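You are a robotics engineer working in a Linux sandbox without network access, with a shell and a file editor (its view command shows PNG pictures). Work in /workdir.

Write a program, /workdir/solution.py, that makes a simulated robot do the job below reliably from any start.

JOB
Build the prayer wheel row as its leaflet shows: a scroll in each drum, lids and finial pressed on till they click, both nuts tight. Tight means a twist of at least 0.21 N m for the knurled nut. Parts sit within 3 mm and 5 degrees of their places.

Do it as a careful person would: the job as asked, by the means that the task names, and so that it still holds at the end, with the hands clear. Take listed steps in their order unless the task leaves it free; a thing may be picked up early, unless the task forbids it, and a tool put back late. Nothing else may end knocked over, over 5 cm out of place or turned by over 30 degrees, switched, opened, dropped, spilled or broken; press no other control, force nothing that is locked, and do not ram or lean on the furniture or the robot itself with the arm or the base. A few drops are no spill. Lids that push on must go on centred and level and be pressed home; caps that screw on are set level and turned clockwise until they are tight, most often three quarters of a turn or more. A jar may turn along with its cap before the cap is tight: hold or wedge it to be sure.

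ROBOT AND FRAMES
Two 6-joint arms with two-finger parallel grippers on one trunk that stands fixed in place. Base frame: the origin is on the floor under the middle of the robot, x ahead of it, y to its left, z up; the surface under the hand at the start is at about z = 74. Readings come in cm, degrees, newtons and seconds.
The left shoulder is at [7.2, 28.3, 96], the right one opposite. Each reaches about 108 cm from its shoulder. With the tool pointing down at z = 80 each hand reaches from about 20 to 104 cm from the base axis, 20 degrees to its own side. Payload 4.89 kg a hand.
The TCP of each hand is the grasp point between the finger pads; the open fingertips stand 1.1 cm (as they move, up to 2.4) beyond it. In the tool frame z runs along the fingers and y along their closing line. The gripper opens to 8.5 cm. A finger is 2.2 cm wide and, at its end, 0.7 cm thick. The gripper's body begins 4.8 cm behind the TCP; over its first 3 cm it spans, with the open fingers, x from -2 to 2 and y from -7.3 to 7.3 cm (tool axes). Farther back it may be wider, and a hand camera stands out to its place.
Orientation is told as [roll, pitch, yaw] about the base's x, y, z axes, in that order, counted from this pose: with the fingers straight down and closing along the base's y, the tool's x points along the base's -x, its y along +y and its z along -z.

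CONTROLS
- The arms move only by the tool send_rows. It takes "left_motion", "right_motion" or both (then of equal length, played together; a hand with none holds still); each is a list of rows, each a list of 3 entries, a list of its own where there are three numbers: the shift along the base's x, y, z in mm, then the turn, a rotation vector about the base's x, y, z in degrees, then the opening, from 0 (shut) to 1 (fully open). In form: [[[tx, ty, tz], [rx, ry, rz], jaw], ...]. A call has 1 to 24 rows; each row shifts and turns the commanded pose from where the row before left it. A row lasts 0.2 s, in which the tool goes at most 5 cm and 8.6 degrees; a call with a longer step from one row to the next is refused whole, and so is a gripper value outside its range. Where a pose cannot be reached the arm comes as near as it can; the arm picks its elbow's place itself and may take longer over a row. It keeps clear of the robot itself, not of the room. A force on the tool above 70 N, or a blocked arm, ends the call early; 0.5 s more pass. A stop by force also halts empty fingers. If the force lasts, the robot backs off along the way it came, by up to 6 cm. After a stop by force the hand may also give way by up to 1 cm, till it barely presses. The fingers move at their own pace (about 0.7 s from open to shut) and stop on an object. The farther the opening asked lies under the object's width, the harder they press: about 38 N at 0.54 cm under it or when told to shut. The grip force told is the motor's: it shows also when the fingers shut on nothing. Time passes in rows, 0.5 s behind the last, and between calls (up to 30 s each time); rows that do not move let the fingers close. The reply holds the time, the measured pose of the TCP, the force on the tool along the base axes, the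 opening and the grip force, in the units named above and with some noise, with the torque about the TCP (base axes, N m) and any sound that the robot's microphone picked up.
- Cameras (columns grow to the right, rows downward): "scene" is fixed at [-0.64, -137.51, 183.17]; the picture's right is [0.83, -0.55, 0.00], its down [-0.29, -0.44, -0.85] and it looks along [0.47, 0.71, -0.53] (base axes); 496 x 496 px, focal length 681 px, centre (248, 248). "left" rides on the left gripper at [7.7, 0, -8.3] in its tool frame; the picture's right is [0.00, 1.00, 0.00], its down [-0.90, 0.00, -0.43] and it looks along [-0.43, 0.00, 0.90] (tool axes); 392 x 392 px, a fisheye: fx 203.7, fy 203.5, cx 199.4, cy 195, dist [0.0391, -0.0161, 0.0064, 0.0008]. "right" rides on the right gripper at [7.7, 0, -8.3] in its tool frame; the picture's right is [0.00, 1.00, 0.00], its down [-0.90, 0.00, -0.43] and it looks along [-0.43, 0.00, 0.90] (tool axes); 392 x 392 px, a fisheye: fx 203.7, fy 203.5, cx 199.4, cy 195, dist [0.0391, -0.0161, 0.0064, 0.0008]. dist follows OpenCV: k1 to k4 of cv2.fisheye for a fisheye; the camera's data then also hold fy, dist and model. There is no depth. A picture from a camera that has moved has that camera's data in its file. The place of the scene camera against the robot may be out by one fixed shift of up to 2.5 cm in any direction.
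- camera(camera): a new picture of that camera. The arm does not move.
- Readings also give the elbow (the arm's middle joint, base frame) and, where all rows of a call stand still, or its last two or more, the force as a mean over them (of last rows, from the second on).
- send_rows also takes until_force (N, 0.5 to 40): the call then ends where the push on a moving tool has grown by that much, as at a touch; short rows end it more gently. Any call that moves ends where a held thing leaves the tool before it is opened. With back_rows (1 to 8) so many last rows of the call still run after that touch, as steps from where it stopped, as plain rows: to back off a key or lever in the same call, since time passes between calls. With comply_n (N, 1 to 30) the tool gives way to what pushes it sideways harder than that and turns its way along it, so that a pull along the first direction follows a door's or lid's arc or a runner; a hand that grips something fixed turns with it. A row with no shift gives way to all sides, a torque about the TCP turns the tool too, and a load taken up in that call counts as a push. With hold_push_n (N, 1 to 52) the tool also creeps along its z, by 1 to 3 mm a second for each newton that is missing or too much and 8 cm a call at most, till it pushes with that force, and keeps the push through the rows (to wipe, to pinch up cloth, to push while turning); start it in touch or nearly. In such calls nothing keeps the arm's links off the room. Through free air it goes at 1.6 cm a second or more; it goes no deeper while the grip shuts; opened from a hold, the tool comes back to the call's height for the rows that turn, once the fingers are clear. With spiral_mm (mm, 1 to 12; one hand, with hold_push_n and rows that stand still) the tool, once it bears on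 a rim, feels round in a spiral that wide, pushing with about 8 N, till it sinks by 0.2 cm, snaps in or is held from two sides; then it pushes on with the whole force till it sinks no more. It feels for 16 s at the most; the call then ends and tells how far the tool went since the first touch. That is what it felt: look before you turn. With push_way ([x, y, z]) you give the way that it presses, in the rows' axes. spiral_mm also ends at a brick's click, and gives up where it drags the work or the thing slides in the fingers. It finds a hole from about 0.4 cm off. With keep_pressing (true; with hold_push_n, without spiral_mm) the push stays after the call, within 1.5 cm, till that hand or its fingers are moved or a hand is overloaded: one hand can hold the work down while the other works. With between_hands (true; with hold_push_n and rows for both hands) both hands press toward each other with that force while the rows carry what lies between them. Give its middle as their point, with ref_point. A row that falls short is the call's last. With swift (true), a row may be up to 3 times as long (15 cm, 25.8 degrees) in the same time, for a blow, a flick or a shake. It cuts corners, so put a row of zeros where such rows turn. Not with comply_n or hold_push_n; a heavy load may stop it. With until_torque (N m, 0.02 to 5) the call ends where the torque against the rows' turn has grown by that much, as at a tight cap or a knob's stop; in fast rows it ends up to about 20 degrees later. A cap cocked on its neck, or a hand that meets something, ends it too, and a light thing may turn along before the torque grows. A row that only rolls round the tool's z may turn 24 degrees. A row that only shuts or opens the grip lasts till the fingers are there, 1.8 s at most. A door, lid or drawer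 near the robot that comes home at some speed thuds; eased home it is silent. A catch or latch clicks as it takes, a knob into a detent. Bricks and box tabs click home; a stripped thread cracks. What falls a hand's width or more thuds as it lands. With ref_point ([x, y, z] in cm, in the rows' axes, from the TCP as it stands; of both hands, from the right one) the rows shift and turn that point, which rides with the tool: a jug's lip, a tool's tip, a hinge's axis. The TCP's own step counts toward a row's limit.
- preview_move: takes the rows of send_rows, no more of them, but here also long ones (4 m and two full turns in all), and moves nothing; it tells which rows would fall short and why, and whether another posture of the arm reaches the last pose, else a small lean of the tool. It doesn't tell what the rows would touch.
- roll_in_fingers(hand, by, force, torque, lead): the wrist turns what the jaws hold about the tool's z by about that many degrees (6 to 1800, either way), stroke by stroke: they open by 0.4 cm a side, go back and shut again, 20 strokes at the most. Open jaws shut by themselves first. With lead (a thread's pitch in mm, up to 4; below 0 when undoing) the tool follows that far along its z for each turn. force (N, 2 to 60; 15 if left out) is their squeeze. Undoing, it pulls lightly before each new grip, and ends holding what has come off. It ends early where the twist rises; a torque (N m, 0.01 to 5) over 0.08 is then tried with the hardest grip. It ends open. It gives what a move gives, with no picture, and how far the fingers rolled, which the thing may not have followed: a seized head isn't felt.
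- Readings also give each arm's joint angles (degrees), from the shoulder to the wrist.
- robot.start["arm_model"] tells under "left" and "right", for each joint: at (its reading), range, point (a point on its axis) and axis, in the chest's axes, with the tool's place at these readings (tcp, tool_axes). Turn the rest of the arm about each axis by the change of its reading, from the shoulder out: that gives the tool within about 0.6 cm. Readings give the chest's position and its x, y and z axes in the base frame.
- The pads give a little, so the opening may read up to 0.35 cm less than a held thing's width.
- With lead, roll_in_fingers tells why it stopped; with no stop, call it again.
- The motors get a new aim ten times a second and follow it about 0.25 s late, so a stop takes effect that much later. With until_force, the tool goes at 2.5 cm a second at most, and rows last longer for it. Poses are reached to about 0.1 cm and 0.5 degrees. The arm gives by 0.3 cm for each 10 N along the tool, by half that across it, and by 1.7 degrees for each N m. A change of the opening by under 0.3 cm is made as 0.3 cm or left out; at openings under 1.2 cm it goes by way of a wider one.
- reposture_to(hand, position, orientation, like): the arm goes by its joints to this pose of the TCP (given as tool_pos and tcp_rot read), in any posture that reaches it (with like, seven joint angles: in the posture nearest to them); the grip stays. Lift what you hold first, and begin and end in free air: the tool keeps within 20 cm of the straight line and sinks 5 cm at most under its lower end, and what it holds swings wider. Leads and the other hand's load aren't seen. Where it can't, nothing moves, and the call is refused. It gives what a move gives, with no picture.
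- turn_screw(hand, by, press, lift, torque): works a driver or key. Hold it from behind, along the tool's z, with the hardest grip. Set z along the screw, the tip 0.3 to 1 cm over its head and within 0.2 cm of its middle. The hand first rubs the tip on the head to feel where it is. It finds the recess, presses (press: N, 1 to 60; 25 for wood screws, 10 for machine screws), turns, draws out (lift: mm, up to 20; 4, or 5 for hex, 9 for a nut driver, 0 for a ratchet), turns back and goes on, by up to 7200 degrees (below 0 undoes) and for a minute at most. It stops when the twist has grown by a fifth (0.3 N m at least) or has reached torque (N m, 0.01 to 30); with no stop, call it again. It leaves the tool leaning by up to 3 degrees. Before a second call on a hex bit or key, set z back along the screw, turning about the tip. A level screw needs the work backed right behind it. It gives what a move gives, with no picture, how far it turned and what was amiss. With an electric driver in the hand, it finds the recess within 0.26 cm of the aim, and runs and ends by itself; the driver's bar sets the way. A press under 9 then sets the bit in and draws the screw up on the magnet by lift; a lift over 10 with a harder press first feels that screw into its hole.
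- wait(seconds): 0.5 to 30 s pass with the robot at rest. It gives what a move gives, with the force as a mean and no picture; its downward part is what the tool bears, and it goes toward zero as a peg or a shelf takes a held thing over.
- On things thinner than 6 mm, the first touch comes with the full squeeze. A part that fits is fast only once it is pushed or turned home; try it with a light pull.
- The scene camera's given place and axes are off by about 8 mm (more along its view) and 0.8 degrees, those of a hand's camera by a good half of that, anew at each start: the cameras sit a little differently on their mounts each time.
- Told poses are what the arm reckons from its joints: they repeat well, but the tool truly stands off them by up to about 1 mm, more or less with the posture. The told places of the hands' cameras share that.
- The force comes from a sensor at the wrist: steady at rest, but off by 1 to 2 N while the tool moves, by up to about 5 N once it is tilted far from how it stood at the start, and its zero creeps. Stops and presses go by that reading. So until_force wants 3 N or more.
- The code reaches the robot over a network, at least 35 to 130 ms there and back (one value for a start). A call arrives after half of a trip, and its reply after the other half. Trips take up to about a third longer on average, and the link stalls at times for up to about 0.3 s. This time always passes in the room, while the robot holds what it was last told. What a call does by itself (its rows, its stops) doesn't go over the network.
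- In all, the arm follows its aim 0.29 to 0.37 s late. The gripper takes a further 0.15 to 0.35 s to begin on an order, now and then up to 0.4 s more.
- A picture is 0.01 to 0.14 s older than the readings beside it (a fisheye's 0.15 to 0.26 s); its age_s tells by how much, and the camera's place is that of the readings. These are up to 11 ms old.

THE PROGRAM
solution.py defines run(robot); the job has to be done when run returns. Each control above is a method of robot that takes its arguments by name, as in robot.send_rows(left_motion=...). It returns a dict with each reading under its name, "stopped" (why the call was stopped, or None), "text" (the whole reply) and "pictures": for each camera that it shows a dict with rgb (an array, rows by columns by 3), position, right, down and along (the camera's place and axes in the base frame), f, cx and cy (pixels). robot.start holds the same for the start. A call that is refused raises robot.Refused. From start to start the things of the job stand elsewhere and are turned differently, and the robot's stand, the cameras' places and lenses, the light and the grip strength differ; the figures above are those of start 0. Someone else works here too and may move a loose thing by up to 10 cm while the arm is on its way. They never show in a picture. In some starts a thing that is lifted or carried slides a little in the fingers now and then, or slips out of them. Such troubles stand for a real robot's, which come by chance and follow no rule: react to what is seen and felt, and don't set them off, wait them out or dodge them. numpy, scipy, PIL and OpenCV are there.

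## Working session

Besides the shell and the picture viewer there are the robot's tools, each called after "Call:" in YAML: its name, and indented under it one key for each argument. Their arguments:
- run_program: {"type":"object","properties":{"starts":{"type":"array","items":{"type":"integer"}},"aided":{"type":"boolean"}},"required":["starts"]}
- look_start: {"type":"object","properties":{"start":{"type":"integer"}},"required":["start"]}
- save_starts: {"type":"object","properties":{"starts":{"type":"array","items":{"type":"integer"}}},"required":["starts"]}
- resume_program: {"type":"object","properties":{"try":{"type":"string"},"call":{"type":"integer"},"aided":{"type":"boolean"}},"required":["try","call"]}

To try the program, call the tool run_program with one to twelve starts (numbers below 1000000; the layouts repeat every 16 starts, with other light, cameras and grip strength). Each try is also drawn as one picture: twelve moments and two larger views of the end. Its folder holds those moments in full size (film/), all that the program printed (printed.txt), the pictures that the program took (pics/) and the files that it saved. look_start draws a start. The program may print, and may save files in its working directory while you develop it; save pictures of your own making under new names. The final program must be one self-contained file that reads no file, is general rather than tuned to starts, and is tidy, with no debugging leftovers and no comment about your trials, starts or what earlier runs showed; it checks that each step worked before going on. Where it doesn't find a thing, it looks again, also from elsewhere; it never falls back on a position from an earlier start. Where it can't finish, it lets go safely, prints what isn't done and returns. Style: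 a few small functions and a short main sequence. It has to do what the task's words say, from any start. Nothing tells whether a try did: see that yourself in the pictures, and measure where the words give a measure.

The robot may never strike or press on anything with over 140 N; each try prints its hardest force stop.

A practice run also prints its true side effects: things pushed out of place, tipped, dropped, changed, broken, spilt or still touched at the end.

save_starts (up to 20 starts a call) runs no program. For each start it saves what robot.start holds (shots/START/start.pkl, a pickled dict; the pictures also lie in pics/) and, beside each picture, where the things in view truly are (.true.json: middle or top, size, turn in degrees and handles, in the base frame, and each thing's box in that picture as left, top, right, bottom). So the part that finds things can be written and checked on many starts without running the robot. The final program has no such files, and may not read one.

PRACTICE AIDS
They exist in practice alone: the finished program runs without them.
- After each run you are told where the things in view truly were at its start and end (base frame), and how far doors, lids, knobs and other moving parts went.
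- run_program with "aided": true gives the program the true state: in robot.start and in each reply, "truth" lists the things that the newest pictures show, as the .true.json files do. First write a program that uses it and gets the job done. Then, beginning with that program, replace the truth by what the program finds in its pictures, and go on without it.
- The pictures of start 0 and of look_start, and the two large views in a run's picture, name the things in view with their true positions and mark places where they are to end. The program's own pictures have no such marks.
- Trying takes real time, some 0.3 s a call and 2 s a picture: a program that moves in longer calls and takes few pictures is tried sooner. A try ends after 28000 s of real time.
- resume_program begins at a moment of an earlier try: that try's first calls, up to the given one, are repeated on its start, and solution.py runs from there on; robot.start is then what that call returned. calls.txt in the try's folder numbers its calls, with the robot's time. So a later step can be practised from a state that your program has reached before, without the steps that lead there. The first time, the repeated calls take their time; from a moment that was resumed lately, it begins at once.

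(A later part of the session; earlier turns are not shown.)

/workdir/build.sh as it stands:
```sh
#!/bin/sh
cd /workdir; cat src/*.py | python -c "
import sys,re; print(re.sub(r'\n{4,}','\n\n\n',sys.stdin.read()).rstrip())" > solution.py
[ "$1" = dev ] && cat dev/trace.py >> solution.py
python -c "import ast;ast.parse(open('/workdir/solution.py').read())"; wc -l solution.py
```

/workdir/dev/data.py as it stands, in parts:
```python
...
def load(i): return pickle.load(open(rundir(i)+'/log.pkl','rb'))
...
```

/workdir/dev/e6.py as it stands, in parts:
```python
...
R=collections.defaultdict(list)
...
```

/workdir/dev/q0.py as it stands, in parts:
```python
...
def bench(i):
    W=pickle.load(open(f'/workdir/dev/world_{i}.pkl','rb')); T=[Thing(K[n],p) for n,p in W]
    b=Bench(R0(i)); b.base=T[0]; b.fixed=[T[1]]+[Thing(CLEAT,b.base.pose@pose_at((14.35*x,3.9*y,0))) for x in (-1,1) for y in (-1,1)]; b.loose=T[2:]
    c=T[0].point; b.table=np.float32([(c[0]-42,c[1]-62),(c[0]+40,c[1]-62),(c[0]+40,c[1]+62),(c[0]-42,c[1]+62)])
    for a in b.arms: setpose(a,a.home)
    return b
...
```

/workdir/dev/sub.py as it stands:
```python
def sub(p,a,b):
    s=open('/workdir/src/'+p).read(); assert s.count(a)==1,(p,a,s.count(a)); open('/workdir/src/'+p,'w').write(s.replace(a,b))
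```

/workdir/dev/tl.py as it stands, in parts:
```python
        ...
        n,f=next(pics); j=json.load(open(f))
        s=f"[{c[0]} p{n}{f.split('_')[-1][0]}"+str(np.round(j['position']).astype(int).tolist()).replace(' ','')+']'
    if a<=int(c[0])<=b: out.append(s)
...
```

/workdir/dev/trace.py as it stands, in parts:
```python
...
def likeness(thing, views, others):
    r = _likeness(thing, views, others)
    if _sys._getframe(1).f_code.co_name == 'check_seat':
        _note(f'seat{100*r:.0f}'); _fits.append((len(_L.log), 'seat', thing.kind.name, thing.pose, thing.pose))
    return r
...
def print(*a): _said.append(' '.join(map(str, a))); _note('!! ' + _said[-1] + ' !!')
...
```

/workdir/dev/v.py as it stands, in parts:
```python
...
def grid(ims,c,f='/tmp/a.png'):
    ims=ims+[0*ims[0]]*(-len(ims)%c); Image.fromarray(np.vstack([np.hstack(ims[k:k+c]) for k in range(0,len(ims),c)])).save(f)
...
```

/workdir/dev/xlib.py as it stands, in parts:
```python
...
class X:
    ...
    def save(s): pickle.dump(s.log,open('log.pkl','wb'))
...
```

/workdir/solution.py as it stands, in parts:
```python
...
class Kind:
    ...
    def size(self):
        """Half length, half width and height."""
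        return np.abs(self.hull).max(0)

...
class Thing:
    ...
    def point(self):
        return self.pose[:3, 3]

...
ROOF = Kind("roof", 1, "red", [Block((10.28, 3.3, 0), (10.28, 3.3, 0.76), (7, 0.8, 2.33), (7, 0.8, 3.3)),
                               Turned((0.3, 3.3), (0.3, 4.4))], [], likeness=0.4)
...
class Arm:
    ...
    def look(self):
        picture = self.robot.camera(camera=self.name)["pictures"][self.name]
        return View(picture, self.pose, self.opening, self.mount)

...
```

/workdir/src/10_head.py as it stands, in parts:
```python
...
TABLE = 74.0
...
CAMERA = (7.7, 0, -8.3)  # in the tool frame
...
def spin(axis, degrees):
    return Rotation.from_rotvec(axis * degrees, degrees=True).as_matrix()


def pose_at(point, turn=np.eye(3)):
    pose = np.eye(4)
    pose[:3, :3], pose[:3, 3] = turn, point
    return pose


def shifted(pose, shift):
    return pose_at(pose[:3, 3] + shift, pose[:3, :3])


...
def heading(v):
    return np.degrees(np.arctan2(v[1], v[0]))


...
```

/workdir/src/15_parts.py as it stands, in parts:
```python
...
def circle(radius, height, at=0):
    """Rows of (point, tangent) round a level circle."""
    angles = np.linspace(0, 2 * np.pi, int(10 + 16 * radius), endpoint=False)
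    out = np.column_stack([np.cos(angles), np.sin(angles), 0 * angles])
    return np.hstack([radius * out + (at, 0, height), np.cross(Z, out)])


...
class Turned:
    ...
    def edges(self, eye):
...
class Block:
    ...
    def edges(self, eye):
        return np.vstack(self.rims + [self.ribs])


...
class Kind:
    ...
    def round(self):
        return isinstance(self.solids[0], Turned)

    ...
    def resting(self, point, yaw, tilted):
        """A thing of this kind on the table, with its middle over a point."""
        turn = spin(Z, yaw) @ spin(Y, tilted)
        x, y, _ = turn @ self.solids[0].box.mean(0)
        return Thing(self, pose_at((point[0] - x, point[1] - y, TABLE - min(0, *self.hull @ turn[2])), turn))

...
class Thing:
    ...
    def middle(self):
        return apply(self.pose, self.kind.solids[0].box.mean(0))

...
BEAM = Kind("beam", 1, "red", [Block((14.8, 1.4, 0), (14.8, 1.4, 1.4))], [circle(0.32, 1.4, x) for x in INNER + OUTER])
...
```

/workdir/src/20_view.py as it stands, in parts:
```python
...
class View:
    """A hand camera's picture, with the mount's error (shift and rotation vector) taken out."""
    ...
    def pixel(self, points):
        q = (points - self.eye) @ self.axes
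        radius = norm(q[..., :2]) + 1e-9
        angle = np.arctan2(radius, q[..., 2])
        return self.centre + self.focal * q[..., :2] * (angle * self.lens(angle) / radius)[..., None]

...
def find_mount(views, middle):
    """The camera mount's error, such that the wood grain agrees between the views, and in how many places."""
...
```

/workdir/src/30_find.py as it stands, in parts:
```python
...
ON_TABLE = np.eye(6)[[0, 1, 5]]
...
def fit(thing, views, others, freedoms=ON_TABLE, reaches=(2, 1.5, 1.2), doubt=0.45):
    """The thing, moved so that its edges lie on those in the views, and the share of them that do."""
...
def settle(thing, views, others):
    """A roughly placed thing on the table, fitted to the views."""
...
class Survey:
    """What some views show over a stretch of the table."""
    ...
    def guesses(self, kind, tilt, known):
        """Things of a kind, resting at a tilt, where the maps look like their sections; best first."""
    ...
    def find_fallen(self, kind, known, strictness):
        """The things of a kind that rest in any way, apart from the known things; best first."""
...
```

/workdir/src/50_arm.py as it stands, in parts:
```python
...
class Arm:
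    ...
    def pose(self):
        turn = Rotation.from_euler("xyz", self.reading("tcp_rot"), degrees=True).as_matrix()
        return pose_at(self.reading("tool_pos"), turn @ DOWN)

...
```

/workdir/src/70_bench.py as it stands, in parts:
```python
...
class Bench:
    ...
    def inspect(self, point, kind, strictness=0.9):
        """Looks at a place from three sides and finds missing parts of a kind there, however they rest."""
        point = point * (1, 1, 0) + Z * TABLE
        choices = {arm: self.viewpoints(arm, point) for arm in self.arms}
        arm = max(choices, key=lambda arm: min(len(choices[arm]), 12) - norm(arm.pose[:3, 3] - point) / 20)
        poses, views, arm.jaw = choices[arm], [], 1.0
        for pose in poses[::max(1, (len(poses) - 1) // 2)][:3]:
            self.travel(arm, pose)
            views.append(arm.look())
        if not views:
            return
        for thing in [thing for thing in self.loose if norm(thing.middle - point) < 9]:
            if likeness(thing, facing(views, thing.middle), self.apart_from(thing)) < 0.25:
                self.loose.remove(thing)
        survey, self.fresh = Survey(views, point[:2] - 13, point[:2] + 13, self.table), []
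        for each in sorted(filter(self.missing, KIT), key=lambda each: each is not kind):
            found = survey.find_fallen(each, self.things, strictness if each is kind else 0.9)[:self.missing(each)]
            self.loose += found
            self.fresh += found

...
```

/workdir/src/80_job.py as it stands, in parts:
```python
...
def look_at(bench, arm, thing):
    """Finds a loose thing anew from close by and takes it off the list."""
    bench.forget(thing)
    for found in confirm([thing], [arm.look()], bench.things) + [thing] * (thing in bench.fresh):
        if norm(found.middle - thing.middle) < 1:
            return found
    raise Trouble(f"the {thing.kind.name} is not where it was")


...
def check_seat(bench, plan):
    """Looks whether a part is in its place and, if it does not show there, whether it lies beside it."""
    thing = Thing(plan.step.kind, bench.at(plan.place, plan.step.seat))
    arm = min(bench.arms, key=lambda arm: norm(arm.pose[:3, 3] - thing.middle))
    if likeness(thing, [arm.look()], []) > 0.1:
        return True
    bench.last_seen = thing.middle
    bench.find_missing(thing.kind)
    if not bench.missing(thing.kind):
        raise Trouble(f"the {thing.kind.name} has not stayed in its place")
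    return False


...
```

```bash
cd /workdir/dev && cat rep.py | head -30 && cat > cv.py <<'E'
from v import *
import glob,json,re,os
CAM=np.array([(0,1,0),(-.9041,0,-.4273),(-.4273,0,.9041)]).T
def pic(run,n,opening=8.5,mount=None):
    f,=glob.glob(f'/workdir/runs/{run}/pics/{n:03d}_*.json'); j=json.load(open(f)); j['rgb']=np.array(Image.open(f[:-4]+'png').convert('RGB'))
    A=np.array([j[k] for k in('right','down','along')]).T; R=A@CAM.T; tool=pose_at(np.array(j['position'])-R@np.array(CAMERA),R)
    return View(j,tool,opening,np.zeros(6) if mount is None else mount)
def ids(run,h): return sorted(int(os.path.basename(f).split('_')[0]) for f in glob.glob(f'/workdir/runs/{run}/pics/*_{h}.json'))[1:]
def cmount(run,h):
    f=f'/workdir/runs/{run}/mount_{h}.npy'
    if not os.path.exists(f):
        V=[pic(run,n) for n in ids(run,h)[:6]]; m,a=find_mount(V,np.mean([v.tool[:3,3] for v in V],0)); print(a); np.save(f,m)
    return np.load(f)
def draw(v,things,S=2):
    im=cv2.resize(v.rgb,None,fx=S,fy=S,interpolation=cv2.INTER_CUBIC)
    for t,c in zip(things,[(0,255,255),(0,255,0),(255,255,0)]):
        for u,w in (v.pixel(t.edges(v.eye)[0])+.5)*S-.5: cv2.circle(im,(int(round(u)),int(round(w))),1,c,-1)
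    return im
E
cat > a2.py <<'E'
from cv import *
run='038_start150'; m=cmount(run,'right'); print(m)
true=BEAM.resting((71.3,-46.4),-90,0)
ims=[]
for n,op in((418,4.1),(433,4.1),(438,2.8)):
    v=pic(run,n,op,m); print(n,v.tool[:3,3].round(2),heading(v.tool[:,0]))
    for d in (-8,-6,-4,-2,0,2,4):
        g=Thing(BEAM,shifted(true.pose,Y*d)); t,s=settle(g,[v],[]); print('  ',d,t.middle.round(2),round(heading(t.pose[:,0]),1),round(s,2),round(likeness(t,[v],[]),2))
    ims.append(draw(v,[true,BEAM.resting(v.tool[:2,3],heading(v.tool[:,0]),0)]))
grid(ims,3)
E
export OMP_NUM_THREADS=1; python a2.py
```

```text
import sys,glob,pickle,time; sys.path.insert(0,'/workdir/dev')
from PIL import Image
def source(run=None):
    if run: return open(f'/workdir/runs/{run}/solution.py').read()
    return ''.join(open(f).read() for f in sorted(glob.glob('/workdir/src/*.py')))
class End(BaseException): pass
class Replay:
    class Refused(Exception): pass
    def __init__(s,run,stop=10**9):
        s.log=pickle.load(open(f'/workdir/runs/{run}/log.pkl','rb'))['log']; s.start=s.log[0][2]; s.i=0; s.stop=stop
    def __getattr__(s,n):
        def g(**k):
            s.i+=1
            if s.i>=min(len(s.log),s.stop) or s.log[s.i][0]!=n: raise End(s.i)
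            if isinstance(s.log[s.i][2],str): raise s.Refused(s.log[s.i][2])
            return s.log[s.i][2]
        return g
1339
[ 0.13435944  0.20833728 -0.15269972 -0.00688594  0.0018648   0.00132928]
418 [ 71.53 -46.35  83.57] 89.59558390047293
   -8 [ 71.45 -52.18  74.7 ] -90.5 0.35 0.65
   -6 [ 71.45 -52.18  74.7 ] -90.5 0.35 0.65
   -4 [ 71.5  -46.38  74.7 ] -90.6 0.54 0.76
   -2 [ 71.5  -46.39  74.7 ] -90.5 0.54 0.75
   0 [ 71.5  -46.39  74.7 ] -90.5 0.54 0.75
   2 [ 71.5  -46.39  74.7 ] -90.5 0.54 0.75
   4 [ 71.5  -46.38  74.7 ] -90.5 0.53 0.75
433 [ 70.26 -49.7   83.56] 89.14411880132316
   -8 [ 71.16 -55.05  74.7 ] -90.8 0.13 0.17
   -6 [ 71.24 -51.68  74.7 ] -90.9 0.15 0.15
   -4 [ 71.25 -51.67  74.7 ] -90.9 0.15 0.15
   -2 [ 71.25 -51.67  74.7 ] -90.9 0.15 0.15
   0 [ 71.89 -46.31  74.7 ] -90.9 0.14 -0.04
   2 [ 71.32 -45.87  74.7 ] -90.9 0.15 0.09
   4 [ 71.33 -45.88  74.7 ] -90.9 0.14 0.09
438 [ 70.26 -49.81  76.59] 89.11303773058634
   -8 [ 71.36 -51.64  74.7 ] -91.1 0.1 0.1
   -6 [ 71.86 -55.52  74.7 ] -91.3 0.12 0.01
   -4 [ 70.24 -53.38  74.7 ] -91.1 0.39 0.71
   -2 [ 71.36 -51.65  74.7 ] -91.2 0.1 0.1
   0 [ 71.72 -49.31  74.7 ] -88.6 0.11 0.09
   2 [ 71.46 -47.31  74.7 ] -91.3 0.12 0.09
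   4 [ 71.62 -45.29  74.7 ] -88.0 0.1 0.09
```

View /tmp/a.png

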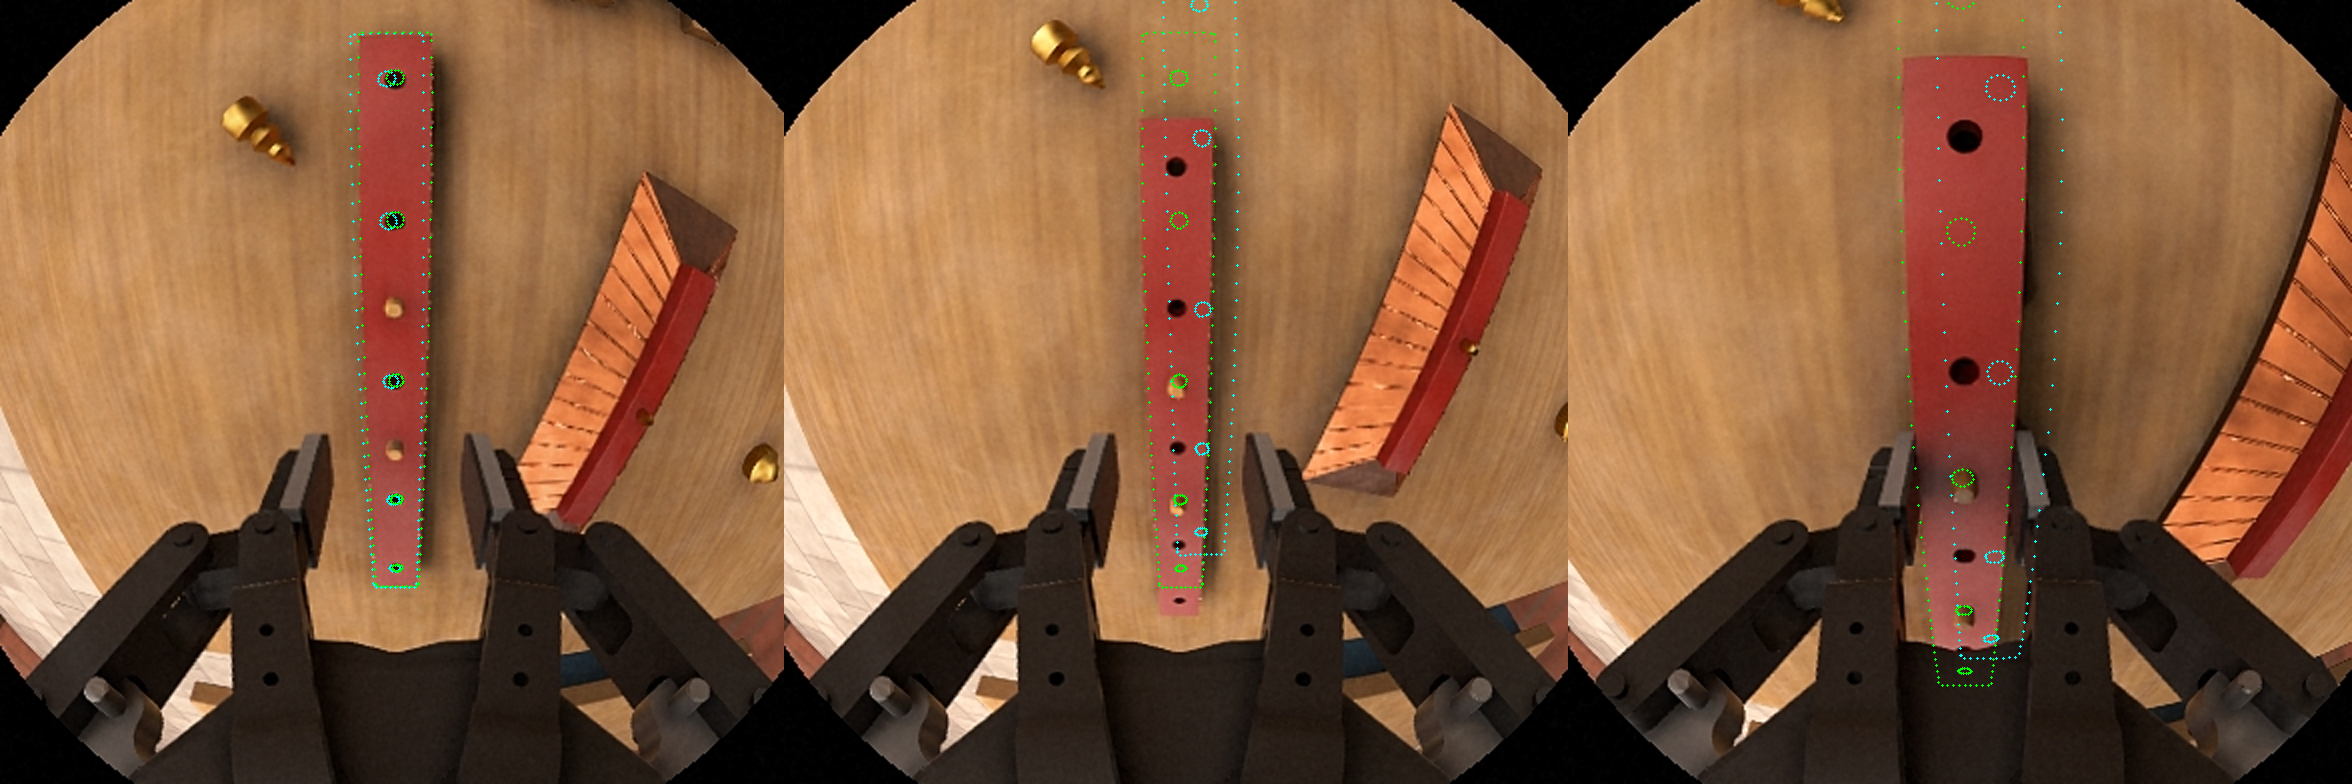

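```bash
cd /workdir/dev && cat > a3.py <<'E'
from cv import *
run='038_start150'; m=cmount(run,'right')
V=[pic(run,n,8.5,m) for n in (423,427,430)]
table=np.float32([(41,-74),(123,-74),(123,50),(41,50)])
p=np.array([71.5,-46.4])
for half in (13,28):
    S=Survey(V,p-half,p+half,table)
    print(half,[(g.middle[:2].round(1),round(heading(g.pose[:,0]))) for g in S.guesses(BEAM,0,[])][:4])
    print('  ',[(g.middle[:2].round(2),round(heading(g.pose[:,0]),1)) for g in S.find_fallen(BEAM,[],0.9)])
v=pic(run,433,4.1,m)
for y in np.arange(-61,-44,1.5):
    g=BEAM.resting((70.26,y),89.1,0); t,s=settle(g,[v],[]); t3,s3=settle(g,V,[])
    print(y,t.middle[:2].round(2),round(s,2),round(likeness(t,[v],[]),2),'|',t3.middle[:2].round(2),round(s3,2),round(likeness(t3,V,[]),2))
v=pic(run,438,2.8,m)
for y in (-49.81,-53.35):
    t,s=fit(BEAM.resting((70.26,y),89.1,0),[v],[],ON_TABLE[:2],doubt=.05); print(t.middle.round(2),s)
v=pic(run,453,4.1,m); print('seat',likeness(Thing(BEAM,pose_at((83,-11.9,TABLE+11.4),spin(Z,90))),[v],[]))
E
export OMP_NUM_THREADS=1; python a3.py; cd ..; cat runs/*/printed.txt runs/*/trace.txt 2>/dev/null | grep -o "the [a-z]* has slipped" | sort | uniq -c; grep -l "\(beam\|roof\) has slipped" runs/*/printed.txt runs/*/trace.txt
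```

```text
13 [(array([ 70.8, -48.2]), 88), (array([ 70.5, -52.9]), 88), (array([ 83. , -48.9]), 88), (array([ 83.2, -42.6]), 88)]
   [(array([ 70.08, -53.31]), np.float64(89.1))]
28 [(array([ 70.8, -53.2]), 88), (array([ 84.8, -47.4]), 72), (array([ 78. , -52.9]), 48), (array([ 84.5, -32.9]), 96)]
   [(array([ 70.08, -53.3 ]), np.float64(89.1))]
-61.0 [ 70.01 -60.31] 0.35 0.62 | [ 69.97 -60.28] 0.37 0.72
-59.5 [ 70.02 -59.07] 0.34 0.64 | [ 69.97 -60.27] 0.37 0.72
-58.0 [ 70.02 -59.09] 0.34 0.64 | [ 69.97 -60.28] 0.37 0.72
-56.5 [ 70.11 -53.32] 0.57 0.78 | [ 70.08 -53.3 ] 0.56 0.81
-55.0 [ 70.11 -53.33] 0.57 0.78 | [ 70.08 -53.31] 0.56 0.81
-53.5 [ 70.11 -53.33] 0.56 0.78 | [ 70.08 -53.31] 0.56 0.81
-52.0 [ 70.11 -53.33] 0.57 0.78 | [ 70.08 -53.31] 0.55 0.81
-50.5 [ 70.11 -53.32] 0.56 0.78 | [ 70.08 -53.31] 0.56 0.81
-49.0 [ 70.11 -53.32] 0.57 0.78 | [ 70.08 -53.31] 0.56 0.81
-47.5 [ 70.21 -46.32] 0.4 0.54 | [ 70.17 -47.5 ] 0.34 0.63
-46.0 [ 70.2  -47.52] 0.38 0.55 | [ 70.17 -47.5 ] 0.34 0.63
-44.5 [ 70.21 -46.31] 0.4 0.55 | [ 70.19 -46.31] 0.33 0.6
[ 70.33 -49.77  74.7 ] 0.3182938053528296
[ 70.27 -53.38  74.7 ] 0.3211693848987743
seat 0.19719022667502883
      3 the beam has slipped
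      9 the collar has slipped
      6 the drum has slipped
      2 the finial has slipped
      5 the lid has slipped
      6 the nut has slipped
      1 the post has slipped
      2 the roof has slipped
      5 the scroll has slipped
runs/031_start130/printed.txt
runs/031_start134/printed.txt
runs/031_start140/printed.txt
runs/031_start143/printed.txt
runs/038_start148/printed.txt
```

```bash
cd /workdir/dev && cat sub.py && python - <<'E'
from sub import sub
sub('80_job.py','''bench.things) + [thing] * (thing in bench.fresh):''','''bench.things) or [thing] * (thing in bench.fresh):''')
sub('80_job.py','''    if likeness(thing, [arm.look()], []) > 0.1:
''','''    if likeness(thing, [arm.look()], []) > (0.1 if thing.kind.round else 0.38):  # red shows under beam and roof, too
''')
sub('70_bench.py','''        survey, self.fresh = Survey(views, point[:2] - 13, point[:2] + 13, self.table), []
''','''        reach = 12 + kind.size[0]
        survey, self.fresh = Survey(views, point[:2] - reach, point[:2] + reach, self.table), []
''')
E
cd .. && ./build.sh && awk 'length>120' solution.py; diff /tmp/clean_038.py solution.py
cat > dev/a4.py <<'E'
from cv import *
run='038_start150'; m=cmount(run,'right')
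V=[pic(run,n,8.5,m) for n in (423,427,430)]
table=np.float32([(41,-74),(123,-74),(123,50),(41,50)])
roof=ROOF.resting((82.6,-47.1),-106,0); rng=np.random.default_rng(0)
for half in (13,26.8):
    out=[]
    for k in range(10):
        p=np.array([71.5,-46.4])+rng.uniform(-1,1,2)*(.3 if k<5 else 3)
        f=Survey(V,p-half,p+half,table).find_fallen(BEAM,[roof],0.9); out.append(round(float(f[0].middle[1]),1) if f else None)
    print(half,out)
E
cd dev; export OMP_NUM_THREADS=1; python a4.py; grep -ho "\(beam\|roof\)/0.*seat[0-9]*" ../runs/0[12]*/trace.txt ../runs/030*/trace.txt | sed 's/\/0.*seat/ /' | sort -k1,1 -k2,2n | awk '{a[$1]=a[$1]" "$2} END{for(k in a)print k,a[k]}'
```

```text
def sub(p,a,b):
    s=open('/workdir/src/'+p).read(); assert s.count(a)==1,(p,a,s.count(a)); open('/workdir/src/'+p,'w').write(s.replace(a,b))
1473 solution.py
1197c1197,1198
<         survey, self.fresh = Survey(views, point[:2] - 13, point[:2] + 13, self.table), []
---
>         reach = 12 + kind.size[0]
>         survey, self.fresh = Survey(views, point[:2] - reach, point[:2] + reach, self.table), []
1241c1242
<     for found in confirm([thing], [arm.look()], bench.things) + [thing] * (thing in bench.fresh):
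---
>     for found in confirm([thing], [arm.look()], bench.things) or [thing] * (thing in bench.fresh):
1365c1366
<     if likeness(thing, [arm.look()], []) > 0.1:
---
>     if likeness(thing, [arm.look()], []) > (0.1 if thing.kind.round else 0.38):  # red shows under beam and roof, too
13 [-53.3, -53.3, -49.8, -53.3, -53.3, -53.3, -53.3, -53.3, -49.8, -53.3]
26.8 [-53.3, -53.3, -53.3, -53.3, -53.3, -53.3, -53.3, -53.3, -53.3, -53.3]
beam  51 53 53 54 55 56 56 57 57 58 58 59 59 59 59 60 60 60 62 62 63 63 64 64 66 66 67 68 69 70 71 71 71 71 72 73 74 75 77
roof  40 42 42 44 44 45 45 45 48 48 50 50 51 51 52 53 53 56 57 58 58 59 59 59 60 60 61 61 62 62 63 63 64 67 67 67 68 70 70
```

```bash
cd /workdir/dev && python - <<'E'
from sub import sub
sub('80_job.py','else 0.38):','else 0.35):')
E
cd .. && ./build.sh && awk 'length>120' solution.py; cp solution.py /tmp/clean_039.py
```

```text
1473 solution.py
```

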